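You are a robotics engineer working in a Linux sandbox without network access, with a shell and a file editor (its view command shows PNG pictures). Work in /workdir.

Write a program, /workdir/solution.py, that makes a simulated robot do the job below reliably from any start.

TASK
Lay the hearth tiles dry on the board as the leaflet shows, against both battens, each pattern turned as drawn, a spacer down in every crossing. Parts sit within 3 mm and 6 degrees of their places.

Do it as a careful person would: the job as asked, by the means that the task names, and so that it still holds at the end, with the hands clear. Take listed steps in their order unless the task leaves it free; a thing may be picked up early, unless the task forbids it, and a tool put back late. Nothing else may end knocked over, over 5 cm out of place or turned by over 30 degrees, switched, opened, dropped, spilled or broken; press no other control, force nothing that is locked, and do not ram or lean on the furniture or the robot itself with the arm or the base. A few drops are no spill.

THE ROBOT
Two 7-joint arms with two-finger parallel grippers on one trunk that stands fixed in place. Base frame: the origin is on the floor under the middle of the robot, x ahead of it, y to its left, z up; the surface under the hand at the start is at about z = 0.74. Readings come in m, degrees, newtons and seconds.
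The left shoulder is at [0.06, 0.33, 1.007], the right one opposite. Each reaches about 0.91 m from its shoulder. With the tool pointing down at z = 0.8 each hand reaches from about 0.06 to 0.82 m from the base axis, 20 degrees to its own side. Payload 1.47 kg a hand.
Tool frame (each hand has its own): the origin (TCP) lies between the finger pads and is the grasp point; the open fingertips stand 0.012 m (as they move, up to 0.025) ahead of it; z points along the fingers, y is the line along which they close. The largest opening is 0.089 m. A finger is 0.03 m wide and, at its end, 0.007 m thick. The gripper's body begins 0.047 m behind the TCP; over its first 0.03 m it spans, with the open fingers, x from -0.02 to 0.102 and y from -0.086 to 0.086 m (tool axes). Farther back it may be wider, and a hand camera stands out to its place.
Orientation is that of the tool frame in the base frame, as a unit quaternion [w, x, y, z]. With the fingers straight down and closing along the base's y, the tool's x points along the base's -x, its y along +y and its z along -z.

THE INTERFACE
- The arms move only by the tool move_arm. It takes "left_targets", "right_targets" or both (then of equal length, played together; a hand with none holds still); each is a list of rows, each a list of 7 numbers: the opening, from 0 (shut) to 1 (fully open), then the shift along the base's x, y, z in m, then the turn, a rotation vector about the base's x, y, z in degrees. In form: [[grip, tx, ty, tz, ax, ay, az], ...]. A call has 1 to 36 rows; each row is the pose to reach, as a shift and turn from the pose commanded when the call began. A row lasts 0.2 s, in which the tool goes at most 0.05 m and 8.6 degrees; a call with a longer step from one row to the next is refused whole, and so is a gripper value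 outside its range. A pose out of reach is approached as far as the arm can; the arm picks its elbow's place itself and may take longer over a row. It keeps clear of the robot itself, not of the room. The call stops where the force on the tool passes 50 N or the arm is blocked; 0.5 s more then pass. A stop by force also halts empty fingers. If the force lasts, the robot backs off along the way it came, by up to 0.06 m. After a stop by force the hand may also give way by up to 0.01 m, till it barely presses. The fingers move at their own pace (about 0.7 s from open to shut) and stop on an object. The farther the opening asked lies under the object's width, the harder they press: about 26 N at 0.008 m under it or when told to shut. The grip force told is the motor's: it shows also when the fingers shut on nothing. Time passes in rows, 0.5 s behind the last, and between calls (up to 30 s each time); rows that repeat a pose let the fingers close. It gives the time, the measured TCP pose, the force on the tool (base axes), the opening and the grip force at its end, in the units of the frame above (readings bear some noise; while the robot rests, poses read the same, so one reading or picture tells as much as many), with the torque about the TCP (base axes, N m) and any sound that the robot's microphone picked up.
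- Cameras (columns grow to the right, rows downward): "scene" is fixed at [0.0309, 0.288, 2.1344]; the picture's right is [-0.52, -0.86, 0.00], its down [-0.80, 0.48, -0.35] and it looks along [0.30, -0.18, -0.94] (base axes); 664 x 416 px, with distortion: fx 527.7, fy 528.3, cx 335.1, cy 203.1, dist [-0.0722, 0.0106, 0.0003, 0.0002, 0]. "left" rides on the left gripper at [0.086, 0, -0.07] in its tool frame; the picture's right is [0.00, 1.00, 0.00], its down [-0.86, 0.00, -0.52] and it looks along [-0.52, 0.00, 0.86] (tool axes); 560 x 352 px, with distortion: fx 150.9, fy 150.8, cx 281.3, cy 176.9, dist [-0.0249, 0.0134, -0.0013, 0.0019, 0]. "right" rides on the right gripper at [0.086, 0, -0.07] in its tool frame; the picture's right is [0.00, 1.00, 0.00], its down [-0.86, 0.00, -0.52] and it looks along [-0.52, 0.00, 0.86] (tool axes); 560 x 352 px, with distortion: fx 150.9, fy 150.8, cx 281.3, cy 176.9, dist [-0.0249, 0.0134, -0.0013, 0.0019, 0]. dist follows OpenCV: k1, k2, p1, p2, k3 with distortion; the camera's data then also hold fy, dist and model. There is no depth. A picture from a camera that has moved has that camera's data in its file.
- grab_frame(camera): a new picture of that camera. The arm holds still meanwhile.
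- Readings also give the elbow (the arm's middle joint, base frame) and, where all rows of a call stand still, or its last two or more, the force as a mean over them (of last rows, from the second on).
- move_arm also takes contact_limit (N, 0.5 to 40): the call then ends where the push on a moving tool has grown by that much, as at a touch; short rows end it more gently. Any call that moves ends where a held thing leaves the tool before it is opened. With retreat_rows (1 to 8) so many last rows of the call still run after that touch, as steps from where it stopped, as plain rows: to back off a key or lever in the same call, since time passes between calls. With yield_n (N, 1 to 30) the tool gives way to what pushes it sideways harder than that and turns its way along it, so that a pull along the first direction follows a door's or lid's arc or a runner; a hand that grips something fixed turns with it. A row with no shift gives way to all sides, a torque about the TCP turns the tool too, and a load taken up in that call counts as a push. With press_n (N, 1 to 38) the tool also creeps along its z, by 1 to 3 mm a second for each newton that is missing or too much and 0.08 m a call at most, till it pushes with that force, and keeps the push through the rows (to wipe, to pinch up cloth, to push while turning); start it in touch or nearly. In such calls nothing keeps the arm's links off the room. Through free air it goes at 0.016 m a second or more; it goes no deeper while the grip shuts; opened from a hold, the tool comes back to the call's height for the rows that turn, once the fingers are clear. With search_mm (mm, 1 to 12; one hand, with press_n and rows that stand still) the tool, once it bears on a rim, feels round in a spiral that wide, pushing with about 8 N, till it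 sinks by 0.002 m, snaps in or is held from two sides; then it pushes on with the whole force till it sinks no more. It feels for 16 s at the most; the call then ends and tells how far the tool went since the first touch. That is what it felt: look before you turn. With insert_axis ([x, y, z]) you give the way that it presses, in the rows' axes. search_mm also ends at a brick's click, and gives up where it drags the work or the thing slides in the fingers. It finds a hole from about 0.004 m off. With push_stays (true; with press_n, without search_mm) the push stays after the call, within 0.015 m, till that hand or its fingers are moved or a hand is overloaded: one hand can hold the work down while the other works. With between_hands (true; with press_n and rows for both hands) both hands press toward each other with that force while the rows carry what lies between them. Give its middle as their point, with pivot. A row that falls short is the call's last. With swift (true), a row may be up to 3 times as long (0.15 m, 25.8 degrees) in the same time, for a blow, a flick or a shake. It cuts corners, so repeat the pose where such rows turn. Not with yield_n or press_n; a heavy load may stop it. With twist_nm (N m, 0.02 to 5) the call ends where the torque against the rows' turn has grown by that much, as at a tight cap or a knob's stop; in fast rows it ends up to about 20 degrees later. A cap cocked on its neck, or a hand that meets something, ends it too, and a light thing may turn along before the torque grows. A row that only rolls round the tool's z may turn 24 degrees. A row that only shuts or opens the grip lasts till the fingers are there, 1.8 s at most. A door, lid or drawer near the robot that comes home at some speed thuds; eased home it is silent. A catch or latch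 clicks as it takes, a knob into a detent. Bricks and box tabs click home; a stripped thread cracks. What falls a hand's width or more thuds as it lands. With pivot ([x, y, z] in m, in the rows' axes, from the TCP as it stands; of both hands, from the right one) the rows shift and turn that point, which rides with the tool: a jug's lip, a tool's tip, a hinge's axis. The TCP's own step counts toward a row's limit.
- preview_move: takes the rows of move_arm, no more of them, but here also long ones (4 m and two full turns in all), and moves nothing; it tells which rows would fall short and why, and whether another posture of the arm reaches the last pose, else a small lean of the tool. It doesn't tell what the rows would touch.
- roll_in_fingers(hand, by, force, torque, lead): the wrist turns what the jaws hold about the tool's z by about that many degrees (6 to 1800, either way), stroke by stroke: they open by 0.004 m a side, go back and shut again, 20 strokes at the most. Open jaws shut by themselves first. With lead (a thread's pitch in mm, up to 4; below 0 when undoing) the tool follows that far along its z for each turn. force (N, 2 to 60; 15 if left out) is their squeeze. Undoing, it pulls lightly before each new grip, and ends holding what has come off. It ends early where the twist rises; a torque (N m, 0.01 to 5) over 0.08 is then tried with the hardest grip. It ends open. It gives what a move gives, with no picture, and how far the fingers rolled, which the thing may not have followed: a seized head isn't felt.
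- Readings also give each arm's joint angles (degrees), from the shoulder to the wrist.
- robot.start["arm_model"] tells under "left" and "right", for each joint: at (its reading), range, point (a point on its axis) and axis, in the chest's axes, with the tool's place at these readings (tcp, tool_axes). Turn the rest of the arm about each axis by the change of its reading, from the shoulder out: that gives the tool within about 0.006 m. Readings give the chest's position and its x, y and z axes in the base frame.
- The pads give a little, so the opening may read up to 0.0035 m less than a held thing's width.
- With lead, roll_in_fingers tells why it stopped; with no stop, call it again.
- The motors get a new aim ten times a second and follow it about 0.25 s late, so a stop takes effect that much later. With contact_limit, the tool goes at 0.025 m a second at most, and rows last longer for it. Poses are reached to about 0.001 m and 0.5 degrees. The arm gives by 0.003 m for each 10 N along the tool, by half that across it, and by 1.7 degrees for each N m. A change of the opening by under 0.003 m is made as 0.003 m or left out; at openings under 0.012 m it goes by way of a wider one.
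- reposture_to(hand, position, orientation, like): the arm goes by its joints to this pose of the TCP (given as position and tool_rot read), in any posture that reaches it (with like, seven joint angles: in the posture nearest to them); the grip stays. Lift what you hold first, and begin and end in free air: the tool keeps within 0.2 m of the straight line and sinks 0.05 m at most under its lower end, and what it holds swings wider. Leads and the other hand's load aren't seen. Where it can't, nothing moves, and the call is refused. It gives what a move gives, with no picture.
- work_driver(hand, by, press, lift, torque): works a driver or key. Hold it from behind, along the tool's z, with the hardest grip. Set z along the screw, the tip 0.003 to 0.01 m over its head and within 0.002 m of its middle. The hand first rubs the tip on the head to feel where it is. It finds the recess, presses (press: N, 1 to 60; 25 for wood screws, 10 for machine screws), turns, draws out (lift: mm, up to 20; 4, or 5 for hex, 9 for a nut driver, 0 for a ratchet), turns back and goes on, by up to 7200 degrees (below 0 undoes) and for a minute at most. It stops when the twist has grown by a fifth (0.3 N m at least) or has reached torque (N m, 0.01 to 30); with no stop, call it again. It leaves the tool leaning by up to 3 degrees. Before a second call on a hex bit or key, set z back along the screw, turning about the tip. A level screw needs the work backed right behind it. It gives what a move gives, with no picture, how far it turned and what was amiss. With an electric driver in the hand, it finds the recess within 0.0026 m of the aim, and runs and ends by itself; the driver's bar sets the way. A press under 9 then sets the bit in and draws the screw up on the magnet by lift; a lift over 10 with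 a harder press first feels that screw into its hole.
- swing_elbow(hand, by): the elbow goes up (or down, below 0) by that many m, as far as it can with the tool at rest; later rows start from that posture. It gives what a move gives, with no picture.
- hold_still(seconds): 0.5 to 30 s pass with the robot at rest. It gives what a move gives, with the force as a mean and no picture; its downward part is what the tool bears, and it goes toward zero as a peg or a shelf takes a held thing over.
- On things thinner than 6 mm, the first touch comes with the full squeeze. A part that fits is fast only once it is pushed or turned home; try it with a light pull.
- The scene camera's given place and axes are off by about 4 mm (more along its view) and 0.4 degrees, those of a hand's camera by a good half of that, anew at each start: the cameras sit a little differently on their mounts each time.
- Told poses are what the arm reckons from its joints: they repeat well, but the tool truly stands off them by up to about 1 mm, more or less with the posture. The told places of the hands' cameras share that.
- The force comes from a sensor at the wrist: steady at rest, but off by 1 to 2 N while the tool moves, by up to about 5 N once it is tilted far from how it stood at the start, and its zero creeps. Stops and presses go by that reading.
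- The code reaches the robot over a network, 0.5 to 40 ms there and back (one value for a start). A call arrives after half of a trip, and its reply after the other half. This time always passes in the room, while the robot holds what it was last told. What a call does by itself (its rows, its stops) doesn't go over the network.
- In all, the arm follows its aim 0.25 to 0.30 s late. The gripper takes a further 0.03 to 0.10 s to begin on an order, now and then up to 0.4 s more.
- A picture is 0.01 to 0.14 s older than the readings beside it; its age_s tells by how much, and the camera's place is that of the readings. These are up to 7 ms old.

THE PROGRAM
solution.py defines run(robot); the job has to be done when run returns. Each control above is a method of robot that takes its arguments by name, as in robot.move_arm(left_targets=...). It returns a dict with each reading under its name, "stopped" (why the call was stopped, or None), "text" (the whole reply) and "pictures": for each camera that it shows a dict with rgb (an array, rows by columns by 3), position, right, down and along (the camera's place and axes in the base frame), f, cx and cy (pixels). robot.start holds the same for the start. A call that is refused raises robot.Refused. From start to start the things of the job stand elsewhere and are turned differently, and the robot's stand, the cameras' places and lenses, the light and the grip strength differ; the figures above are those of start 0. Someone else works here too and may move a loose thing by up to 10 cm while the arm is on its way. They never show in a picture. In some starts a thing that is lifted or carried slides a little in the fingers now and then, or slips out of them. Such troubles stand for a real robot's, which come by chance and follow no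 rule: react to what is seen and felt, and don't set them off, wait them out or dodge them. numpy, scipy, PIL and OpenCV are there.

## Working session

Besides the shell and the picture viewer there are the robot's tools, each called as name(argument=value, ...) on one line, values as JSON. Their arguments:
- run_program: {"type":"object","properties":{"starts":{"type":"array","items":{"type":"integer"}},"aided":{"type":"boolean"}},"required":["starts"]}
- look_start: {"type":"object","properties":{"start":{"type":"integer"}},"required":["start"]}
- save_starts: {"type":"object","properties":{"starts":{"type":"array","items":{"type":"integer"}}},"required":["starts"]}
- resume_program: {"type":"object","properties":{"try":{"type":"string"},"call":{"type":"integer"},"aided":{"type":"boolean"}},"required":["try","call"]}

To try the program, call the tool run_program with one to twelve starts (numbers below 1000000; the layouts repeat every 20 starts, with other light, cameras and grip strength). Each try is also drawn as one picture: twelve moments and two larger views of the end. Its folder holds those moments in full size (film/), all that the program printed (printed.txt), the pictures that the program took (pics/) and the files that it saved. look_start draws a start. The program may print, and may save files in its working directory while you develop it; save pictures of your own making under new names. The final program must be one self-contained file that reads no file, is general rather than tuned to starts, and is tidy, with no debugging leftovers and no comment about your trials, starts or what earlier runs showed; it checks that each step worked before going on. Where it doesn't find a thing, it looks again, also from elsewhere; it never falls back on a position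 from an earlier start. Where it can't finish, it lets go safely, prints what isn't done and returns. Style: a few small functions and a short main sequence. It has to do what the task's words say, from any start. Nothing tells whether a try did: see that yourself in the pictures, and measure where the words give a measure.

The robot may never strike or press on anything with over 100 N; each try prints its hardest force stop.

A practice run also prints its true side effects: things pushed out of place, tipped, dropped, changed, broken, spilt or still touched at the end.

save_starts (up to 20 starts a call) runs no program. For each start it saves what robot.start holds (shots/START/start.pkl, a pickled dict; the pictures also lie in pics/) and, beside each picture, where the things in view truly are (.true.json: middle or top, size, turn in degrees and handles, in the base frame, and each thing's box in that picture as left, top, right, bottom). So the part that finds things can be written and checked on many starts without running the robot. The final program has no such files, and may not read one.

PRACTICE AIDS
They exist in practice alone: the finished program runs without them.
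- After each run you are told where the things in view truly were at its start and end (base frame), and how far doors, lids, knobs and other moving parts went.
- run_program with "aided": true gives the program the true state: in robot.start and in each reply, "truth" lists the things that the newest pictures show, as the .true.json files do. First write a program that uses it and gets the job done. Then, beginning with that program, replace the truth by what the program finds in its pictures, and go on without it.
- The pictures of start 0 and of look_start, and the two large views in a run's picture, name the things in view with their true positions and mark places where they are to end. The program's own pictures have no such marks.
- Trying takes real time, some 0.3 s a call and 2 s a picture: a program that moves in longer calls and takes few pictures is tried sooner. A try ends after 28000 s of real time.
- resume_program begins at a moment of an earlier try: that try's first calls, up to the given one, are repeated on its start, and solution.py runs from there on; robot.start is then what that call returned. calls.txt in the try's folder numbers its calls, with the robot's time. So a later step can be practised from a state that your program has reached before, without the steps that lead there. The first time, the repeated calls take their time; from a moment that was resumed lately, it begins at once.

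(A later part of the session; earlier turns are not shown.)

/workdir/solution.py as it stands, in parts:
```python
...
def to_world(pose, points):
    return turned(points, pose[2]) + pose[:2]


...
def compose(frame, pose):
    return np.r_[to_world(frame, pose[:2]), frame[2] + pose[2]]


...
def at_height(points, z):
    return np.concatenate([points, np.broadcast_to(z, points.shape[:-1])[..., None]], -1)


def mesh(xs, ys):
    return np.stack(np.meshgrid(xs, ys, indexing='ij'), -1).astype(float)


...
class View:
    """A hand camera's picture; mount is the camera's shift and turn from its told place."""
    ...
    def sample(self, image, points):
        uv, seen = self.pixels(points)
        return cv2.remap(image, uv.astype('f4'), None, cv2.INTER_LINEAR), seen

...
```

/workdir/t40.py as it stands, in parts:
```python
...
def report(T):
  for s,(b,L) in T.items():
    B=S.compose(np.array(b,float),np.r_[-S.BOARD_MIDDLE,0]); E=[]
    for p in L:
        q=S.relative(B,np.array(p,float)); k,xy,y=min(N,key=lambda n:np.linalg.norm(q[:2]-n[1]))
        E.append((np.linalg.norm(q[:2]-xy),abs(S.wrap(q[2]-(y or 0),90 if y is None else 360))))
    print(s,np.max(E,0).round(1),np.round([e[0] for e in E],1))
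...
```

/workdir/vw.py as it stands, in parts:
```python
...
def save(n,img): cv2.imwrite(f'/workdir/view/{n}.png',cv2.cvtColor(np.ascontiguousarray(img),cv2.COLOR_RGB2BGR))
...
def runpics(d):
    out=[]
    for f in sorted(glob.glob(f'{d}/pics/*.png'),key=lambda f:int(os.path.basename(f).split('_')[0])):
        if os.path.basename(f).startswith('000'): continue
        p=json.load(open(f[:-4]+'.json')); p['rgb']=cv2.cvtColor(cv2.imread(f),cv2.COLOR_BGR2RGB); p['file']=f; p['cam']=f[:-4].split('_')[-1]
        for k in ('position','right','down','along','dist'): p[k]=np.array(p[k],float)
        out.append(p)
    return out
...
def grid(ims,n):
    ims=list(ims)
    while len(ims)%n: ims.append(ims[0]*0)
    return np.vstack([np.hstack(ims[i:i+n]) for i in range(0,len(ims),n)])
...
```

run_program(starts=[97,98,99,100,101,102])

```text
start 97: the program ran to its end; ended at 1331 s after 674 calls; force stops 0; side effects: none; picture: runs/067_start97/film.png
truly, at the start (base frame, m): tile layout board middle [0.602, -0.008, 0.75], turned -94.0 degrees; black and red corner tile middle [0.624, 0.326, 0.745], turned 179.0 degrees; plain red tile middle [0.49, 0.195, 0.745], turned -140.0 degrees; plain red tile middle [0.474, -0.306, 0.745], turned 132.0 degrees; black and red corner tile middle [0.463, -0.209, 0.745], turned -2.0 degrees; beige star tile middle [0.811, -0.296, 0.745], turned -53.0 degrees; blue half rosette tile middle [0.687, 0.194, 0.745], turned 12.0 degrees; blue half rosette tile middle [0.573, -0.209, 0.745], turned 13.0 degrees; beige star tile middle [0.497, 0.286, 0.745], turned -79.0 degrees; black and red corner tile middle [0.577, 0.22, 0.745], turned -90.0 degrees; plain red tile middle [0.747, 0.348, 0.745], turned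 -93.0 degrees; plain red tile middle [0.701, -0.289, 0.745], turned -90.0 degrees; black and red corner tile middle [0.677, -0.212, 0.745], turned -15.0 degrees; green tile spacer middle [0.399, 0.187, 0.753], turned -44.0 degrees; green tile spacer middle [0.432, 0.088, 0.753], turned -111.0 degrees; green tile spacer middle [0.438, 0.038, 0.753], turned 73.0 degrees
truly, at the end (base frame, m): tile layout board middle [0.602, -0.008, 0.75], turned -94.0 degrees; black and red corner tile middle [0.55, -0.088, 0.758], turned 85.0 degrees; plain red tile middle [0.669, 0.014, 0.758], turned 175.0 degrees; plain red tile middle [0.559, 0.023, 0.758], turned 175.0 degrees; black and red corner tile middle [0.563, 0.077, 0.758], turned -5.0 degrees; beige star tile middle [0.605, -0.092, 0.758], turned -5.0 degrees; blue half rosette tile middle [0.614, 0.018, 0.758], turned -95.0 degrees; blue half rosette tile middle [0.61, -0.036, 0.758], turned 86.0 degrees; beige star tile middle [0.618, 0.073, 0.758], turned -94.0 degrees; black and red corner tile middle [0.673, 0.068, 0.758], turned -95.0 degrees; plain red tile middle [0.554, -0.032, 0.758], turned -94.0 degrees; plain red tile middle [0.665, -0.041, 0.758], turned -95.0 degrees; black and red corner tile middle [0.661, -0.096, 0.758], turned 175.0 degrees; green tile spacer middle [0.581, -0.061, 0.768], turned -95.0 degrees; green tile spacer middle [0.644, 0.043, 0.768], turned -95.0 degrees; green tile spacer middle [0.636, -0.066, 0.768], turned 85.0 degrees

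start 98: the program ran to its end; ended at 1568 s after 792 calls; force stops 0; side effects: none; picture: runs/067_start98/film.png
truly, at the start (base frame, m): tile layout board middle [0.458, -0.01, 0.75], turned -89.0 degrees; black and red corner tile middle [0.572, 0.274, 0.745], turned -129.0 degrees; plain red tile middle [0.295, 0.203, 0.745], turned -173.0 degrees; plain red tile middle [0.377, -0.304, 0.745], turned 178.0 degrees; black and red corner tile middle [0.347, -0.195, 0.745], turned -18.0 degrees; beige star tile middle [0.635, -0.271, 0.745], turned -133.0 degrees; blue half rosette tile middle [0.574, 0.183, 0.745], turned -79.0 degrees; blue half rosette tile middle [0.448, -0.213, 0.745], turned 93.0 degrees; beige star tile middle [0.461, 0.288, 0.745], turned 10.0 degrees; black and red corner tile middle [0.472, 0.204, 0.745], turned -75.0 degrees; plain red tile middle [0.598, 0.377, 0.745], turned -120.0 degrees; plain red tile middle [0.501, -0.307, 0.745], turned -93.0 degrees; black and red corner tile middle [0.54, -0.205, 0.745], turned -2.0 degrees; green tile spacer middle [0.252, 0.09, 0.753], turned -88.0 degrees; green tile spacer middle [0.295, 0.14, 0.753], turned -104.0 degrees; green tile spacer middle [0.294, 0.052, 0.753], turned -125.0 degrees
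truly, at the end (base frame, m): tile layout board middle [0.458, -0.01, 0.75], turned -89.0 degrees; black and red corner tile middle [0.414, -0.095, 0.758], turned 90.0 degrees; plain red tile middle [0.524, 0.017, 0.758], turned -179.0 degrees; plain red tile middle [0.414, 0.016, 0.758], turned -180.0 degrees; black and red corner tile middle [0.413, 0.071, 0.758], turned 1.0 degrees; beige star tile middle [0.47, -0.095, 0.758], turned -89.0 degrees; blue half rosette tile middle [0.468, 0.016, 0.758], turned -90.0 degrees; blue half rosette tile middle [0.469, -0.039, 0.758], turned 91.0 degrees; beige star tile middle [0.469, 0.071, 0.758], turned 1.0 degrees; black and red corner tile middle [0.524, 0.073, 0.758], turned -89.0 degrees; plain red tile middle [0.413, -0.04, 0.758], turned -180.0 degrees; plain red tile middle [0.525, -0.038, 0.758], turned -89.0 degrees; black and red corner tile middle [0.525, -0.094, 0.758], turned -179.0 degrees; green tile spacer middle [0.442, -0.067, 0.768], turned -90.0 degrees; green tile spacer middle [0.441, 0.044, 0.768], turned -90.0 degrees; green tile spacer middle [0.496, 0.044, 0.768], turned -89.0 degrees

start 99: the program ran to its end; ended at 1251 s after 638 calls; force stops 0; side effects: none; picture: runs/067_start99/film.png
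truly, at the start (base frame, m): tile layout board middle [0.465, 0.09, 0.75], turned -90.0 degrees; black and red corner tile middle [0.488, 0.408, 0.745], turned -15.0 degrees; plain red tile middle [0.381, 0.32, 0.745], turned 127.0 degrees; plain red tile middle [0.413, -0.213, 0.745], turned 26.0 degrees; black and red corner tile middle [0.37, -0.119, 0.745], turned 1.0 degrees; beige star tile middle [0.657, -0.196, 0.745], turned 110.0 degrees; blue half rosette tile middle [0.584, 0.273, 0.745], turned -79.0 degrees; blue half rosette tile middle [0.462, -0.12, 0.745], turned -3.0 degrees; beige star tile middle [0.393, 0.412, 0.745], turned 134.0 degrees; black and red corner tile middle [0.467, 0.284, 0.745], turned -82.0 degrees; plain red tile middle [0.59, 0.356, 0.745], turned -61.0 degrees; plain red tile middle [0.56, -0.195, 0.745], turned 138.0 degrees; black and red corner tile middle [0.578, -0.096, 0.745], turned 7.0 degrees; green tile spacer middle [0.289, 0.246, 0.753], turned -58.0 degrees; green tile spacer middle [0.309, 0.19, 0.753], turned -81.0 degrees; green tile spacer middle [0.301, 0.054, 0.753], turned -33.0 degrees
truly, at the end (base frame, m): tile layout board middle [0.465, 0.09, 0.75], turned -90.0 degrees; black and red corner tile middle [0.42, 0.172, 0.758], turned 0.0 degrees; plain red tile middle [0.531, 0.117, 0.758], turned 90.0 degrees; plain red tile middle [0.42, 0.063, 0.758], turned 90.0 degrees; black and red corner tile middle [0.42, 0.007, 0.758], turned 90.0 degrees; beige star tile middle [0.475, 0.007, 0.758], turned 180.0 degrees; blue half rosette tile middle [0.475, 0.063, 0.758], turned 89.0 degrees; blue half rosette tile middle [0.475, 0.117, 0.758], turned -90.0 degrees; beige star tile middle [0.476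, 0.172, 0.758], turned 90.0 degrees; plain red tile middle [0.42, 0.118, 0.758], turned -90.0 degrees; plain red tile middle [0.531, 0.062, 0.758], turned 180.0 degrees; black and red corner tile middle [0.531, 0.007, 0.758], turned -180.0 degrees; green tile spacer middle [0.447, 0.036, 0.768], turned -90.0 degrees; green tile spacer middle [0.504, 0.09, 0.768], turned -1.0 degrees; green tile spacer middle [0.503, 0.035, 0.768], turned -90.0 degrees; green tile spacer middle [0.447, 0.09, 0.768], turned 0.0 degrees

start 100: the program ran to its end; ended at 1539 s after 741 calls; force stops 0; side effects: none; picture: runs/067_start100/film.png
truly, at the start (base frame, m): tile layout board middle [0.478, 0.046, 0.75], turned -90.0 degrees; black and red corner tile middle [0.523, 0.35, 0.745], turned -25.0 degrees; plain red tile middle [0.355, 0.251, 0.745], turned 1.0 degrees; plain red tile middle [0.357, -0.262, 0.745], turned 128.0 degrees; black and red corner tile middle [0.358, -0.132, 0.745], turned -82.0 degrees; beige star tile middle [0.586, -0.25, 0.745], turned -114.0 degrees; blue half rosette tile middle [0.566, 0.249, 0.745], turned -100.0 degrees; blue half rosette tile middle [0.458, -0.148, 0.745], turned -5.0 degrees; beige star tile middle [0.376, 0.376, 0.745], turned -93.0 degrees; black and red corner tile middle [0.446, 0.252, 0.745], turned -88.0 degrees; plain red tile middle [0.67, 0.333, 0.745], turned -31.0 degrees; plain red tile middle [0.482, -0.274, 0.745], turned -117.0 degrees; black and red corner tile middle [0.56, -0.167, 0.745], turned -2.0 degrees; green tile spacer middle [0.257, 0.23, 0.753], turned -125.0 degrees; green tile spacer middle [0.245, 0.181, 0.753], turned 20.0 degrees; green tile spacer middle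 [0.294, 0.109, 0.753], turned 68.0 degrees
truly, at the end (base frame, m): tile layout board middle [0.506, 0.035, 0.75], turned -90.0 degrees; black and red corner tile middle [0.572, 0.117, 0.758], turned -90.0 degrees; plain red tile middle [0.572, 0.062, 0.758], turned -90.0 degrees; plain red tile middle [0.461, 0.061, 0.758], turned -179.0 degrees; black and red corner tile middle [0.573, -0.048, 0.758], turned -180.0 degrees; beige star tile middle [0.517, -0.048, 0.758], turned -90.0 degrees; blue half rosette tile middle [0.517, 0.007, 0.758], turned 90.0 degrees; blue half rosette tile middle [0.517, 0.062, 0.758], turned -89.0 degrees; beige star tile middle [0.516, 0.117, 0.758], turned -90.0 degrees; black and red corner tile middle [0.461, 0.117, 0.758], turned 0.0 degrees; plain red tile middle [0.462, 0.007, 0.758], turned -90.0 degrees; plain red tile middle [0.572, 0.007, 0.758], turned -90.0 degrees; black and red corner tile middle [0.462, -0.049, 0.758], turned 90.0 degrees; green tile spacer middle [0.489, -0.02, 0.768], turned -179.0 degrees; green tile spacer middle [0.488, 0.089, 0.768], turned 0.0 degrees; green tile spacer middle [0.544, 0.09, 0.768], turned 90.0 degrees

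start 101: the program ran to its end; ended at 1503 s after 772 calls; force stops 0; side effects: none; picture: runs/067_start101/film.png
truly, at the start (base frame, m): tile layout board middle [0.525, -0.019, 0.75], turned -91.0 degrees; black and red corner tile middle [0.491, 0.275, 0.745], turned -88.0 degrees; plain red tile middle [0.406, 0.194, 0.745], turned -5.0 degrees; plain red tile middle [0.42, -0.285, 0.745], turned -89.0 degrees; black and red corner tile middle [0.343, -0.221, 0.745], turned 59.0 degrees; beige star tile middle [0.636, -0.304, 0.745], turned -47.0 degrees; blue half rosette tile middle [0.723, 0.154, 0.745], turned 57.0 degrees; blue half rosette tile middle [0.463, -0.215, 0.745], turned -1.0 degrees; beige star tile middle [0.326, 0.215, 0.745], turned -72.0 degrees; black and red corner tile middle [0.558, 0.169, 0.745], turned -69.0 degrees; plain red tile middle [0.708, 0.236, 0.745], turned 180.0 degrees; plain red tile middle [0.552, -0.272, 0.745], turned 88.0 degrees; black and red corner tile middle [0.575, -0.197, 0.745], turned -5.0 degrees; green tile spacer middle [0.317, 0.071, 0.753], turned 22.0 degrees; green tile spacer middle [0.325, 0.119, 0.753], turned -160.0 degrees; green tile spacer middle [0.371, 0.061, 0.753], turned -100.0 degrees
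truly, at the end (base frame, m): tile layout board middle [0.525, -0.019, 0.75], turned -91.0 degrees; black and red corner tile middle [0.483, 0.064, 0.758], turned -2.0 degrees; plain red tile middle [0.592, 0.007, 0.758], turned -2.0 degrees; plain red tile middle [0.481, 0.009, 0.758], turned -92.0 degrees; black and red corner tile middle [0.478, -0.102, 0.758], turned 89.0 degrees; beige star tile middle [0.534, -0.104, 0.758], turned -2.0 degrees; blue half rosette tile middle [0.536, -0.047, 0.758], turned 89.0 degrees; blue half rosette tile middle [0.535, 0.008, 0.758], turned -92.0 degrees; beige star tile middle [0.537, 0.063, 0.758], turned -92.0 degrees; black and red corner tile middle [0.593, 0.061, 0.758], turned -91.0 degrees; plain red tile middle [0.479, -0.046, 0.758], turned 179.0 degrees; plain red tile middle [0.59, -0.049, 0.758], turned 89.0 degrees; black and red corner tile middle [0.589, -0.104, 0.758], turned 178.0 degrees; green tile spacer middle [0.509, 0.036, 0.768], turned -2.0 degrees; green tile spacer middle [0.506, -0.074, 0.768], turned 178.0 degrees; green tile spacer middle [0.564, 0.035, 0.768], turned -91.0 degrees

start 102: the program ran to its end; ended at 1385 s after 687 calls; force stops 0; side effects: none; picture: runs/067_start102/film.png
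truly, at the start (base frame, m): tile layout board middle [0.533, -0.02, 0.75], turned -87.0 degrees; black and red corner tile middle [0.554, 0.26, 0.745], turned -106.0 degrees; plain red tile middle [0.373, 0.176, 0.745], turned -153.0 degrees; plain red tile middle [0.43, -0.3, 0.745], turned -79.0 degrees; black and red corner tile middle [0.334, -0.194, 0.745], turned 34.0 degrees; beige star tile middle [0.707, -0.192, 0.745], turned 16.0 degrees; blue half rosette tile middle [0.639, 0.197, 0.745], turned -62.0 degrees; blue half rosette tile middle [0.476, -0.212, 0.745], turned 1.0 degrees; beige star tile middle [0.319, 0.256, 0.745], turned -90.0 degrees; black and red corner tile middle [0.469, 0.192, 0.745], turned -74.0 degrees; plain red tile middle [0.654, 0.313, 0.745], turned 176.0 degrees; plain red tile middle [0.532, -0.293, 0.745], turned -58.0 degrees; black and red corner tile middle [0.618, -0.243, 0.745], turned -7.0 degrees; green tile spacer middle [0.303, 0.191, 0.753], turned 59.0 degrees; green tile spacer middle [0.367, 0.068, 0.753], turned 54.0 degrees; green tile spacer middle [0.309, 0.093, 0.753], turned 150.0 degrees
truly, at the end (base frame, m): tile layout board middle [0.533, -0.02, 0.75], turned -87.0 degrees; black and red corner tile middle [0.485, 0.059, 0.758], turned 3.0 degrees; plain red tile middle [0.597, 0.011, 0.758], turned -177.0 degrees; plain red tile middle [0.487, 0.004, 0.758], turned -87.0 degrees; black and red corner tile middle [0.494, -0.106, 0.758], turned 94.0 degrees; beige star tile middle [0.548, -0.102, 0.758], turned 4.0 degrees; blue half rosette tile middle [0.543, 0.008, 0.758], turned -86.0 degrees; blue half rosette tile middle [0.545, -0.047, 0.758], turned 93.0 degrees; beige star tile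 middle [0.539, 0.062, 0.758], turned -86.0 degrees; black and red corner tile middle [0.594, 0.065, 0.758], turned -87.0 degrees; plain red tile middle [0.49, -0.051, 0.758], turned -177.0 degrees; plain red tile middle [0.6, -0.044, 0.758], turned 3.0 degrees; black and red corner tile middle [0.604, -0.099, 0.758], turned -177.0 degrees; green tile spacer middle [0.519, -0.077, 0.768], turned 93.0 degrees; green tile spacer middle [0.568, 0.037, 0.768], turned 93.0 degrees; green tile spacer middle [0.513, 0.033, 0.768], turned -177.0 degrees
```

```bash
cd /workdir && cat t34.py t40.py && head -c 600 t41.py && for s in 97 98 99 100 101 102; do echo "== $s"; cat runs/067_start$s/printed.txt; done; ls runs/067_start97
```

```text
"""python t34.py RUN start:x,y,yaw ... : the board as the last pictures of final-build tries show it"""
import sys
from vw import *
import solution as S
run=int(sys.argv[1]); ims=[]
for a in sys.argv[2:]:
    s,p=a.split(':'); mid=np.array(eval(p),float); d=f'runs/{run:03d}_start{s}'
    print(s,repr(open(d+'/printed.txt').read()))
    P=runpics(d)[-5:]; board=S.compose(mid,np.r_[-S.BOARD_MIDDLE,0])
    g=S.mesh(np.arange(-35,250,0.6),np.arange(35,-220,-0.6)); pts=S.at_height(S.to_world(board,g),763.)
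    im=np.zeros(g.shape[:2]+(3,)); 
    best=max(P,key=lambda p:S.View(p,np.zeros(6)).pixels(pts)[1].mean())
    for p in P+[best]:
        v=S.View(p,np.zeros(6)); c,seen=v.sample(v.rgb,pts); im[seen]=c[seen]
    im=(im*150/np.percentile(im,90)).transpose(1,0,2).clip(0,255).astype('u1').copy(); cv2.putText(im,s,(4,18),0,0.7,(255,255,255),2); ims.append(im)
save('x',grid(ims,3))
"""Errors of the true end poses (board frame) from the nominal places."""
import numpy as np, solution as S
T={84:((631,-31,-86),[(582,47,4),(586,-8,4),(699,-55,-86),(594,-118,93),(648,-113,94),(640,-4,-86),(645,-59,94),(637,51,-176),(692,54,-86),(589,-62,-86),(695,0,-176),(702,-110,-176),(666,25,-86),(615,-33,4),(611,22,-86)]),
85:((486,-124,-89),[(440,-42,1),(551,-95,1),(440,-97,91),(553,-206,-179),(498,-207,91),(496,-152,92),(495,-96,-89),(494,-41,-89),(550,-41,-89),(441,-153,2),(552,-150,91),(443,-209,91),(523,-69,-89),(525,-179,-179),(467,-69,1)]),
86:((481,37,-95),[(444,122,-5),(439,67,-95),(434,13,-95),(430,-43,85),(484,-48,175),(494,62,-95),(489,8,85),(499,117,-5),(554,112,-95),(549,57,85),(544,3,-95),(539,-52,175),(459,-18,-95),(469,92,-5),(524,87,-5)]),
87:((549,-113,-91),[(503,-195,90),(504,-84,-1),(615,-86,-91),(505,-30,-1),(558,-197,-1),(558,-141,90),(560,-85,-91),(561,-31,-91),(616,-32,-91),(503,-140,-90),(614,-142,179),(614,-197,179),(588,-59,-91),(533,-58,-91),(531,-112,-91)]),
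88:((615,90,-90),[(570,172,0),(681,116,180),(570,116,0),(681,6,-180),(625,5,0),(625,116,-90),(625,61,90),(625,171,90),(681,171,-90),(569,61,0),(681,60,0),(570,6,90),(597,34,-90),(653,143,-90),(598,143,90)]),
89:((464,90,-86),[(415,169,4),(528,121,-86),(418,113,4),(536,11,-176),(481,8,94),(477,62,94),(473,117,-86),(470,172,4),(422,59,-86),(532,67,-86),(426,4,94),(452,33,-85),(503,92,-86),(448,88,4),(444,142,-176)])}
N=[('t',(26+55*c,-26-55*r),y) for r,row in enumerate([(0,None,None,-90),(None,0,180,None),(90,None,None,180)]) for c,y in enumerate(row)]+[('s',(55*c-1.5,1.5-55*r),None) for r in(1,2) for c in(1,2,3)]
def report(T):
  for s,(b,L) in T.items():
    B=S.compose(np.array(b,float),np.r_[-S.BOARD_MIDDLE,0]); E=[]
    for p in L:
        q=S.relative(B,np.array(p,float)); k,xy,y=min(N,key=lambda n:np.linalg.norm(q[:2]-n[1]))
        E.append((np.linalg.norm(q[:2]-xy),abs(S.wrap(q[2]-(y or 0),90 if y is None else 360))))
    print(s,np.max(E,0).round(1),np.round([e[0] for e in E],1))
if __name__=='__main__': report(T)
from t40 import report
report({90:((463,-55,5),[(542,17,-85),(433,8,4),(440,-102,-86),(385,-106,95),(491,-42,-175),(436,-46,4),(546,-38,-176),(376,4,5),(496,-97,95),(487,12,95),(551,-92,-175),(462,-17,-176),(517,-12,-176),(406,-21,95),(521,-67,-86)]),
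92:((527,-118,-91),[(485,-35,-2),(483,-90,-92),(592,-148,88),(591,-203,178),(535,-202,179),(536,-147,89),(538,-92,-92),(539,-37,-91),(595,-38,-92),(481,-145,-2),(593,-93,-2),(479,-201,89),(507,-174,-92),(511,-63,178),(509,-118,-2)]),
93:((465,40,-90),[(421,122,0),(531,67,0),(421,67,90),(421,-43,90),(476,-43,90),(476,67,-90),(476,12,91),(476,122,1== 97
== 98
== 99
== 100
== 101
== 102
calls.txt
film
film.png
pics
printed.txt
solution.py
```

```bash
cd /workdir && cat > t43.py <<'EOF'
from t40 import report
report({97:((602,-8,-94),[(550,-88,85),(669,14,175),(559,23,175),(563,77,-5),(605,-92,-5),(614,18,-95),(610,-36,86),(618,73,-94),(673,68,-95),(554,-32,-94),(665,-41,-95),(661,-96,175),(581,-61,-95),(644,43,-95),(636,-66,85)]),
98:((458,-10,-89),[(414,-95,90),(524,17,-179),(414,16,-180),(413,71,1),(470,-95,-89),(468,16,-90),(469,-39,91),(469,71,1),(524,73,-89),(413,-40,-180),(525,-38,-89),(525,-94,-179),(442,-67,-90),(441,44,-90),(496,44,-89)]),
99:((465,90,-90),[(420,172,0),(531,117,90),(420,63,90),(420,7,90),(475,7,180),(475,63,89),(475,117,-90),(476,172,90),(420,118,-90),(531,62,180),(531,7,-180),(447,36,-90),(504,90,-1),(503,35,-90),(447,90,0)]),
100:((506,35,-90),[(572,117,-90),(572,62,-90),(461,61,-179),(573,-48,-180),(517,-48,-90),(517,7,90),(517,62,-89),(516,117,-90),(461,117,0),(462,7,-90),(572,7,-90),(462,-49,90),(489,-20,-179),(488,89,0),(544,90,90)]),
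101:((525,-19,-91),[(483,64,-2),(592,7,-2),(481,9,-92),(478,-102,89),(534,-104,-2),(536,-47,89),(535,8,-92),(537,63,-92),(593,61,-91),(479,-46,179),(590,-49,89),(589,-104,178),(509,36,-2),(506,-74,178),(564,35,-91)]),
102:((533,-20,-87),[(485,59,3),(597,11,-177),(487,4,-87),(494,-106,94),(548,-102,4),(543,8,-86),(545,-47,93),(539,62,-86),(594,65,-87),(490,-51,-177),(600,-44,3),(604,-99,-177),(519,-77,93),(568,37,93),(513,33,-177)])})
EOF
python t43.py; python t34.py 67 97:602,-8,-94.5 98:458,-10,-89 99:465,90,-90 100:506,35,-90 101:525,-19,-91.5 102:533,-20,-86.6
```

```text
97 [2.3 1. ] [2.3 0.8 1.4 0.8 2.2 0.9 1.2 0.7 1.3 2.3 1.  1.2 1.4 0.7 0.5]
98 [2.2 1. ] [1.9 1.2 0.5 0.5 2.2 1.3 1.3 1.9 1.4 1.9 1.3 2.2 1.3 0.5 1.3]
99 [2.1 1. ] [1.  0.  1.4 1.  1.  1.4 1.  0.  1.4 0.  0.  2.1 0.7 0.7 1.6]
100 [1.6 1. ] [0.  0.  1.4 1.  0.  0.  0.  1.  1.  0.  0.  1.  0.7 1.6 0.7]
101 [1.9 1. ] [0.6 0.6 0.5 1.7 1.9 0.5 1.5 0.5 1.  1.5 1.  1.  0.5 1.5 0.5]
102 [1. 1.] [0.6 0.8 0.9 1.  0.5 0.6 0.6 0.8 0.7 0.9 0.6 0.9 0.8 0.8 0.9]
97 ''
98 ''
99 ''
100 ''
101 ''
102 ''
```

View /workdir/view/x.png

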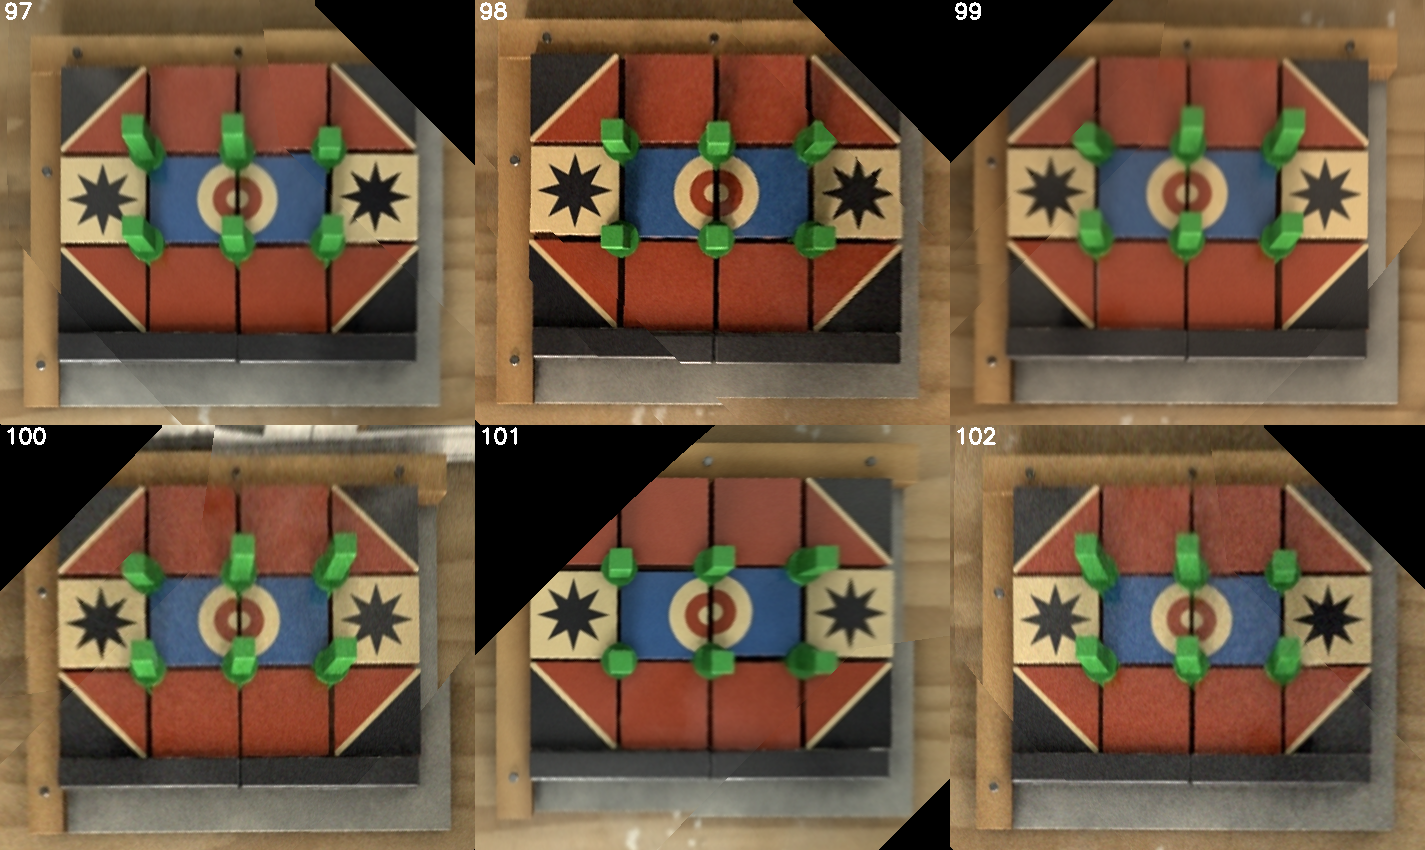

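```bash
cd /workdir && cat > t44.py <<'EOF'
import sys
from vw import *
import solution as S
d=sys.argv[1]; mid=np.array(eval(sys.argv[2]),float); at=np.array(eval(sys.argv[3]),float)
board=S.compose(mid,np.r_[-S.BOARD_MIDDLE,0])
P=runpics(d)[-22:]
spot=S.to_world(board,at)
P=sorted(P,key=lambda p:np.linalg.norm(1000*np.array(p['position'][:2])-spot))[:3]
ims=[]
for p in P:
    v=S.View(p,np.zeros(6)); g=S.mesh(np.arange(-45,45,0.22),np.arange(45,-45,-0.22))+at
    c,seen=v.sample(v.rgb,S.at_height(S.to_world(board,g),775.))
    ims.append((c*190/np.percentile(c,95)).transpose(1,0,2).clip(0,255).astype('u1').copy())
save('x',grid(ims,3))
EOF
python t44.py runs/067_start98 458,-10,-89 164,-53.6
```

```text
(no output)
```

View /workdir/view/x.png

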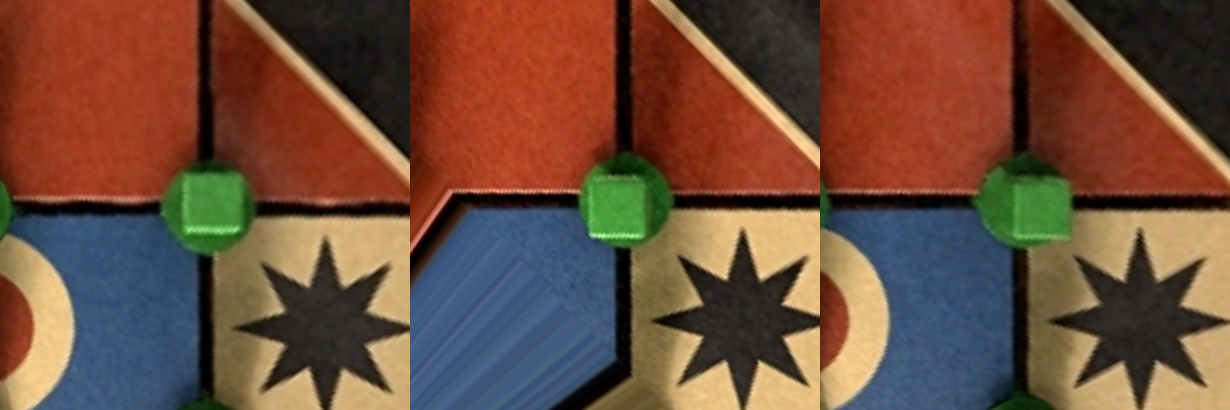

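run_program(starts=[103,104,105,106,107,108])

```text
start 103: the program ran to its end; ended at 1317 s after 654 calls; force stops 0; side effects: none; picture: runs/068_start103/film.png
truly, at the start (base frame, m): tile layout board middle [0.439, -0.071, 0.75], turned -87.0 degrees; black and red corner tile middle [0.45, 0.28, 0.745], turned 66.0 degrees; plain red tile middle [0.35, 0.113, 0.745], turned -95.0 degrees; plain red tile middle [0.334, -0.346, 0.745], turned -161.0 degrees; black and red corner tile middle [0.352, -0.256, 0.745], turned 171.0 degrees; beige star tile middle [0.661, -0.25, 0.745], turned -3.0 degrees; blue half rosette tile middle [0.537, 0.176, 0.745], turned -106.0 degrees; blue half rosette tile middle [0.429, -0.277, 0.745], turned 0.0 degrees; beige star tile middle [0.359, 0.236, 0.745], turned -138.0 degrees; black and red corner tile middle [0.447, 0.163, 0.745], turned -85.0 degrees; plain red tile middle [0.552, 0.27, 0.745], turned 118.0 degrees; plain red tile middle [0.513, -0.33, 0.745], turned -170.0 degrees; black and red corner tile middle [0.588, -0.266, 0.745], turned -7.0 degrees; green tile spacer middle [0.26, 0.091, 0.753], turned -144.0 degrees; green tile spacer middle [0.248, 0.044, 0.753], turned 171.0 degrees; green tile spacer middle [0.257, -0.01, 0.753], turned -30.0 degrees
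truly, at the end (base frame, m): tile layout board middle [0.439, -0.071, 0.75], turned -87.0 degrees; black and red corner tile middle [0.4, -0.157, 0.758], turned 93.0 degrees; plain red tile middle [0.504, -0.039, 0.758], turned -87.0 degrees; plain red tile middle [0.393, -0.047, 0.758], turned -86.0 degrees; black and red corner tile middle [0.51, -0.15, 0.758], turned -176.0 degrees; beige star tile middle [0.454, -0.153, 0.758], turned 3.0 degrees; blue half rosette tile middle [0.451, -0.098, 0.758], turned 93.0 degrees; blue half rosette tile middle [0.449, -0.043, 0.758], turned -86.0 degrees; beige star tile middle [0.445, 0.012, 0.758], turned -176.0 degrees; black and red corner tile middle [0.5, 0.015, 0.758], turned -87.0 degrees; plain red tile middle [0.396, -0.102, 0.758], turned 94.0 degrees; plain red tile middle [0.507, -0.094, 0.758], turned -176.0 degrees; black and red corner tile middle [0.39, 0.008, 0.758], turned 3.0 degrees; green tile spacer middle [0.419, -0.018, 0.768], turned -176.0 degrees; green tile spacer middle [0.422, -0.072, 0.768], turned -177.0 degrees; green tile spacer middle [0.474, -0.014, 0.768], turned 4.0 degrees

start 104: the program ran to its end; ended at 1286 s after 638 calls; force stops 0; side effects: none; picture: runs/068_start104/film.png
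truly, at the start (base frame, m): tile layout board middle [0.585, -0.06, 0.75], turned -86.0 degrees; black and red corner tile middle [0.551, 0.265, 0.745], turned -23.0 degrees; plain red tile middle [0.465, 0.173, 0.745], turned -4.0 degrees; plain red tile middle [0.483, -0.334, 0.745], turned -113.0 degrees; black and red corner tile middle [0.467, -0.246, 0.745], turned -2.0 degrees; beige star tile middle [0.794, -0.383, 0.745], turned 20.0 degrees; blue half rosette tile middle [0.65, 0.155, 0.745], turned -115.0 degrees; blue half rosette tile middle [0.573, -0.293, 0.745], turned -5.0 degrees; beige star tile middle [0.453, 0.286, 0.745], turned 179.0 degrees; black and red corner tile middle [0.545, 0.157, 0.745], turned -82.0 degrees; plain red tile middle [0.661, 0.317, 0.745], turned -70.0 degrees; plain red tile middle [0.684, -0.356, 0.745], turned 144.0 degrees; black and red corner tile middle [0.685, -0.259, 0.745], turned -6.0 degrees; green tile spacer middle [0.427, 0.099, 0.753], turned -80.0 degrees; green tile spacer middle [0.355, 0.03, 0.753], turned 42.0 degrees; green tile spacer middle [0.35, -0.024, 0.753], turned -93.0 degrees
truly, at the end (base frame, m): tile layout board middle [0.585, -0.06, 0.75], turned -86.0 degrees; black and red corner tile middle [0.547, -0.146, 0.758], turned 94.0 degrees; plain red tile middle [0.539, -0.037, 0.758], turned 4.0 degrees; plain red tile middle [0.653, -0.083, 0.758], turned -86.0 degrees; black and red corner tile middle [0.535, 0.018, 0.758], turned 4.0 degrees; beige star tile middle [0.602, -0.143, 0.758], turned 94.0 degrees; blue half rosette tile middle [0.594, -0.033, 0.758], turned -86.0 degrees; blue half rosette tile middle [0.598, -0.087, 0.758], turned 94.0 degrees; beige star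 tile middle [0.59, 0.023, 0.758], turned -176.0 degrees; black and red corner tile middle [0.644, 0.026, 0.758], turned -86.0 degrees; plain red tile middle [0.543, -0.092, 0.758], turned -86.0 degrees; plain red tile middle [0.649, -0.029, 0.758], turned -176.0 degrees; black and red corner tile middle [0.657, -0.138, 0.758], turned -176.0 degrees; green tile spacer middle [0.565, -0.007, 0.768], turned -86.0 degrees; green tile spacer middle [0.569, -0.062, 0.768], turned 5.0 degrees; green tile spacer middle [0.628, -0.112, 0.768], turned -86.0 degrees

start 105: the program ran to its end; ended at 1317 s after 690 calls; force stops 0; side effects: none; picture: runs/068_start105/film.png
truly, at the start (base frame, m): tile layout board middle [0.486, -0.124, 0.75], turned -89.0 degrees; black and red corner tile middle [0.501, 0.237, 0.745], turned -178.0 degrees; plain red tile middle [0.324, 0.033, 0.745], turned -2.0 degrees; plain red tile middle [0.385, -0.38, 0.745], turned 70.0 degrees; black and red corner tile middle [0.372, -0.3, 0.745], turned 2.0 degrees; beige star tile middle [0.567, -0.402, 0.745], turned 19.0 degrees; blue half rosette tile middle [0.59, 0.064, 0.745], turned 43.0 degrees; blue half rosette tile middle [0.47, -0.302, 0.745], turned -2.0 degrees; beige star tile middle [0.378, 0.193, 0.745], turned -63.0 degrees; black and red corner tile middle [0.478, 0.132, 0.745], turned 62.0 degrees; plain red tile middle [0.71, 0.124, 0.745], turned -1.0 degrees; plain red tile middle [0.474, -0.406, 0.745], turned 29.0 degrees; black and red corner tile middle [0.582, -0.315, 0.745], turned -97.0 degrees; green tile spacer middle [0.336, -0.062, 0.753], turned -99.0 degrees; green tile spacer middle [0.269, -0.125, 0.753], turned -116.0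 degrees; green tile spacer middle [0.254, 0.037, 0.753], turned 5.0 degrees
truly, at the end (base frame, m): tile layout board middle [0.486, -0.124, 0.75], turned -89.0 degrees; black and red corner tile middle [0.439, -0.043, 0.758], turned 1.0 degrees; plain red tile middle [0.551, -0.096, 0.758], turned 1.0 degrees; plain red tile middle [0.441, -0.099, 0.758], turned 91.0 degrees; black and red corner tile middle [0.554, -0.207, 0.758], turned -179.0 degrees; beige star tile middle [0.498, -0.208, 0.758], turned 91.0 degrees; blue half rosette tile middle [0.497, -0.153, 0.758], turned 91.0 degrees; blue half rosette tile middle [0.496, -0.098, 0.758], turned -88.0 degrees; beige star tile middle [0.494, -0.042, 0.758], turned -89.0 degrees; black and red corner tile middle [0.55, -0.041, 0.758], turned -89.0 degrees; plain red tile middle [0.442, -0.154, 0.758], turned 1.0 degrees; plain red tile middle [0.553, -0.152, 0.758], turned 91.0 degrees; black and red corner tile middle [0.443, -0.209, 0.758], turned 91.0 degrees; green tile spacer middle [0.523, -0.069, 0.768], turned -89.0 degrees; green tile spacer middle [0.526, -0.18, 0.768], turned -179.0 degrees; green tile spacer middle [0.467, -0.071, 0.768], turned 1.0 degrees

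start 106: the program ran to its end; ended at 2150 s after 1120 calls; force stops 0; side effects: none; picture: runs/068_start106/film.png
truly, at the start (base frame, m): tile layout board middle [0.481, 0.037, 0.75], turned -95.0 degrees; black and red corner tile middle [0.493, 0.328, 0.745], turned 85.0 degrees; plain red tile middle [0.38, 0.293, 0.745], turned -95.0 degrees; plain red tile middle [0.352, -0.249, 0.745], turned -116.0 degrees; black and red corner tile middle [0.318, -0.158, 0.745], turned -154.0 degrees; beige star tile middle [0.597, -0.247, 0.745], turned -179.0 degrees; blue half rosette tile middle [0.538, 0.226, 0.745], turned -86.0 degrees; blue half rosette tile middle [0.43, -0.155, 0.745], turned 5.0 degrees; beige star tile middle [0.356, 0.393, 0.745], turned -5.0 degrees; black and red corner tile middle [0.467, 0.249, 0.745], turned -94.0 degrees; plain red tile middle [0.625, 0.255, 0.745], turned 114.0 degrees; plain red tile middle [0.505, -0.255, 0.745], turned -96.0 degrees; black and red corner tile middle [0.535, -0.172, 0.745], turned 4.0 degrees; green tile spacer middle [0.245, 0.181, 0.753], turned -79.0 degrees; green tile spacer middle [0.291, 0.157, 0.753], turned -6.0 degrees; green tile spacer middle [0.32, 0.071, 0.753], turned -18.0 degrees
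truly, at the end (base frame, m): tile layout board middle [0.481, 0.037, 0.75], turned -95.0 degrees; black and red corner tile middle [0.444, 0.122, 0.758], turned -5.0 degrees; plain red tile middle [0.439, 0.067, 0.758], turned -95.0 degrees; plain red tile middle [0.434, 0.012, 0.758], turned -95.0 degrees; black and red corner tile middle [0.43, -0.043, 0.758], turned 85.0 degrees; beige star tile middle [0.485, -0.048, 0.758], turned 175.0 degrees; blue half rosette tile middle [0.494, 0.063, 0.758], turned -95.0 degrees; blue half rosette tile middle [0.489, 0.008, 0.758], turned 85.0 degrees; beige star tile middle [0.499, 0.117, 0.758], turned -5.0 degrees; black and red corner tile middle [0.554, 0.112, 0.758], turned -95.0 degrees; plain red tile middle [0.549, 0.058, 0.758], turned 85.0 degrees; plain red tile middle [0.544, 0.003, 0.758], turned -95.0 degrees; black and red corner tile middle [0.539, -0.053, 0.758], turned 175.0 degrees; green tile spacer middle [0.46, -0.018, 0.768], turned -95.0 degrees; green tile spacer middle [0.469, 0.092, 0.768], turned -5.0 degrees; green tile spacer middle [0.524, 0.088, 0.768], turned -5.0 degrees

start 107: the program ran to its end; ended at 1316 s after 666 calls; force stops 0; side effects: none; picture: runs/068_start107/film.png
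truly, at the start (base frame, m): tile layout board middle [0.549, -0.113, 0.75], turned -91.0 degrees; black and red corner tile middle [0.525, 0.246, 0.745], turned 40.0 degrees; plain red tile middle [0.407, 0.085, 0.745], turned -13.0 degrees; plain red tile middle [0.468, -0.397, 0.745], turned -107.0 degrees; black and red corner tile middle [0.406, -0.315, 0.745], turned 0.0 degrees; beige star tile middle [0.635, -0.413, 0.745], turned -25.0 degrees; blue half rosette tile middle [0.636, 0.08, 0.745], turned 145.0 degrees; blue half rosette tile middle [0.505, -0.299, 0.745], turned 43.0 degrees; beige star tile middle [0.423, 0.183, 0.745], turned -40.0 degrees; black and red corner tile middle [0.556, 0.132, 0.745], turned -90.0 degrees; plain red tile middle [0.665, 0.234, 0.745], turned -18.0 degrees; plain red tile middle [0.55, -0.422, 0.745], turned 73.0 degrees; black and red corner tile middle [0.601, -0.3, 0.745], turned -63.0 degrees; green tile spacer middle [0.39, -0.054, 0.753], turned -112.0 degrees; green tile spacer middle [0.335, -0.004, 0.753], turned -70.0 degrees; green tile spacer middle [0.305, -0.078, 0.753], turned -93.0 degrees
truly, at the end (base frame, m): tile layout board middle [0.549, -0.113, 0.75], turned -91.0 degrees; black and red corner tile middle [0.504, -0.195, 0.758], turned 89.0 degrees; plain red tile middle [0.505, -0.085, 0.758], turned -1.0 degrees; plain red tile middle [0.616, -0.087, 0.758], turned -91.0 degrees; black and red corner tile middle [0.506, -0.03, 0.758], turned -1.0 degrees; beige star tile middle [0.558, -0.197, 0.758], turned -1.0 degrees; blue half rosette tile middle [0.559, -0.141, 0.758], turned 90.0 degrees; blue half rosette tile middle [0.56, -0.086, 0.758], turned -91.0 degrees; beige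 star tile middle [0.561, -0.031, 0.758], turned -91.0 degrees; black and red corner tile middle [0.617, -0.032, 0.758], turned -91.0 degrees; plain red tile middle [0.504, -0.141, 0.758], turned -91.0 degrees; plain red tile middle [0.615, -0.142, 0.758], turned 179.0 degrees; black and red corner tile middle [0.614, -0.197, 0.758], turned 179.0 degrees; green tile spacer middle [0.589, -0.059, 0.768], turned -91.0 degrees; green tile spacer middle [0.533, -0.058, 0.768], turned -91.0 degrees; green tile spacer middle [0.532, -0.114, 0.768], turned -91.0 degrees

start 108: the program ran to its end; ended at 1295 s after 668 calls; force stops 0; side effects: none; picture: runs/068_start108/film.png
truly, at the start (base frame, m): tile layout board middle [0.615, 0.09, 0.75], turned -90.0 degrees; black and red corner tile middle [0.587, 0.434, 0.745], turned -157.0 degrees; plain red tile middle [0.502, 0.267, 0.745], turned 174.0 degrees; plain red tile middle [0.505, -0.197, 0.745], turned 11.0 degrees; black and red corner tile middle [0.497, -0.096, 0.745], turned -5.0 degrees; beige star tile middle [0.687, -0.207, 0.745], turned -25.0 degrees; blue half rosette tile middle [0.726, 0.298, 0.745], turned -105.0 degrees; blue half rosette tile middle [0.596, -0.086, 0.745], turned -167.0 degrees; beige star tile middle [0.445, 0.446, 0.745], turned 163.0 degrees; black and red corner tile middle [0.606, 0.298, 0.745], turned -61.0 degrees; plain red tile middle [0.764, 0.46, 0.745], turned 76.0 degrees; plain red tile middle [0.584, -0.176, 0.745], turned -4.0 degrees; black and red corner tile middle [0.697, -0.094, 0.745], turned -7.0 degrees; green tile spacer middle [0.402, 0.271, 0.753], turned -67.0 degrees; green tile spacer middle [0.47, 0.129, 0.753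], turned -81.0 degrees; green tile spacer middle [0.446, 0.228, 0.753], turned 87.0 degrees
truly, at the end (base frame, m): tile layout board middle [0.615, 0.09, 0.75], turned -90.0 degrees; black and red corner tile middle [0.572, 0.172, 0.758], turned 0.0 degrees; plain red tile middle [0.681, 0.117, 0.758], turned 180.0 degrees; plain red tile middle [0.571, 0.117, 0.758], turned 0.0 degrees; black and red corner tile middle [0.681, 0.007, 0.758], turned -180.0 degrees; beige star tile middle [0.625, 0.007, 0.758], turned 0.0 degrees; blue half rosette tile middle [0.627, 0.117, 0.758], turned -90.0 degrees; blue half rosette tile middle [0.626, 0.062, 0.758], turned 90.0 degrees; beige star tile middle [0.627, 0.172, 0.758], turned 90.0 degrees; black and red corner tile middle [0.681, 0.172, 0.758], turned -90.0 degrees; plain red tile middle [0.57, 0.062, 0.758], turned 0.0 degrees; plain red tile middle [0.681, 0.062, 0.758], turned 0.0 degrees; black and red corner tile middle [0.57, 0.007, 0.758], turned 90.0 degrees; green tile spacer middle [0.598, 0.034, 0.768], turned -90.0 degrees; green tile spacer middle [0.654, 0.145, 0.768], turned -90.0 degrees; green tile spacer middle [0.599, 0.145, 0.768], turned 90.0 degrees
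```

```bash
cd /workdir && cat > t45.py <<'EOF'
from t40 import report
report({103:((439,-71,-87),[(400,-157,93),(504,-39,-87),(393,-47,-86),(510,-150,-176),(454,-153,3),(451,-98,93),(449,-43,-86),(445,12,-176),(500,15,-87),(396,-102,94),(507,-94,-176),(390,8,3),(419,-18,-176),(422,-72,-177),(474,-14,4)]),
104:((585,-60,-86),[(547,-146,94),(539,-37,4),(653,-83,-86),(535,18,4),(602,-143,94),(594,-33,-86),(598,-87,94),(590,23,-176),(644,26,-86),(543,-92,-86),(649,-29,-176),(657,-138,-176),(565,-7,-86),(569,-62,5),(628,-112,-86)]),
105:((486,-124,-89),[(439,-43,1),(551,-96,1),(441,-99,91),(554,-207,-179),(498,-208,91),(497,-153,91),(496,-98,-88),(494,-42,-89),(550,-41,-89),(442,-154,1),(553,-152,91),(443,-209,91),(523,-69,-89),(526,-180,-179),(467,-71,1)]),
106:((481,37,-95),[(444,122,-5),(439,67,-95),(434,12,-95),(430,-43,85),(485,-48,175),(494,63,-95),(489,8,85),(499,117,-5),(554,112,-95),(549,58,85),(544,3,-95),(539,-53,175),(460,-18,-95),(469,92,-5),(524,88,-5)]),
107:((549,-113,-91),[(504,-195,89),(505,-85,-1),(616,-87,-91),(506,-30,-1),(558,-197,-1),(559,-141,90),(560,-86,-91),(561,-31,-91),(617,-32,-91),(504,-141,-91),(615,-142,179),(614,-197,179),(589,-59,-91),(533,-58,-91),(532,-114,-91)]),
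108:((615,90,-90),[(572,172,0),(681,117,180),(571,117,0),(681,7,-180),(625,7,0),(627,117,-90),(626,62,90),(627,172,90),(681,172,-90),(570,62,0),(681,62,0),(570,7,90),(598,34,-90),(654,145,-90),(599,145,90)])})
EOF
python t45.py; python t34.py 68 103:439,-71,-86.6 104:585,-60,-86 105:486,-124,-89 106:481,37,-95 107:549,-113,-91 108:615,90,-90
```

```text
103 [1.7 1. ] [1.  1.7 0.9 0.9 0.5 0.6 0.6 0.9 0.9 0.9 1.6 1.  0.9 0.7 0.8]
104 [1.2 1. ] [0.2 0.9 0.4 0.8 1.  0.7 0.2 0.5 1.2 1.  0.5 0.4 0.3 0.6 1. ]
105 [2. 1.] [1.6 0.5 1.3 1.3 1.3 1.3 1.3 1.6 0.6 1.3 1.3 1.3 0.6 1.3 2. ]
106 [1.6 0. ] [0.6 0.9 1.2 1.2 1.4 0.3 0.5 0.7 0.9 0.2 0.5 1.6 1.2 0.8 0.1]
107 [1. 1.] [0.5 0.5 0.6 0.5 1.  0.5 0.5 0.5 0.6 0.9 0.5 0.5 0.6 0.5 0.9]
108 [1. 0.] [1.  0.  0.  0.  1.  1.  0.  1.  0.  1.  0.  1.  0.7 0.7 0.7]
103 ''
104 ''
105 ''
106 ''
107 ''
108 ''
```

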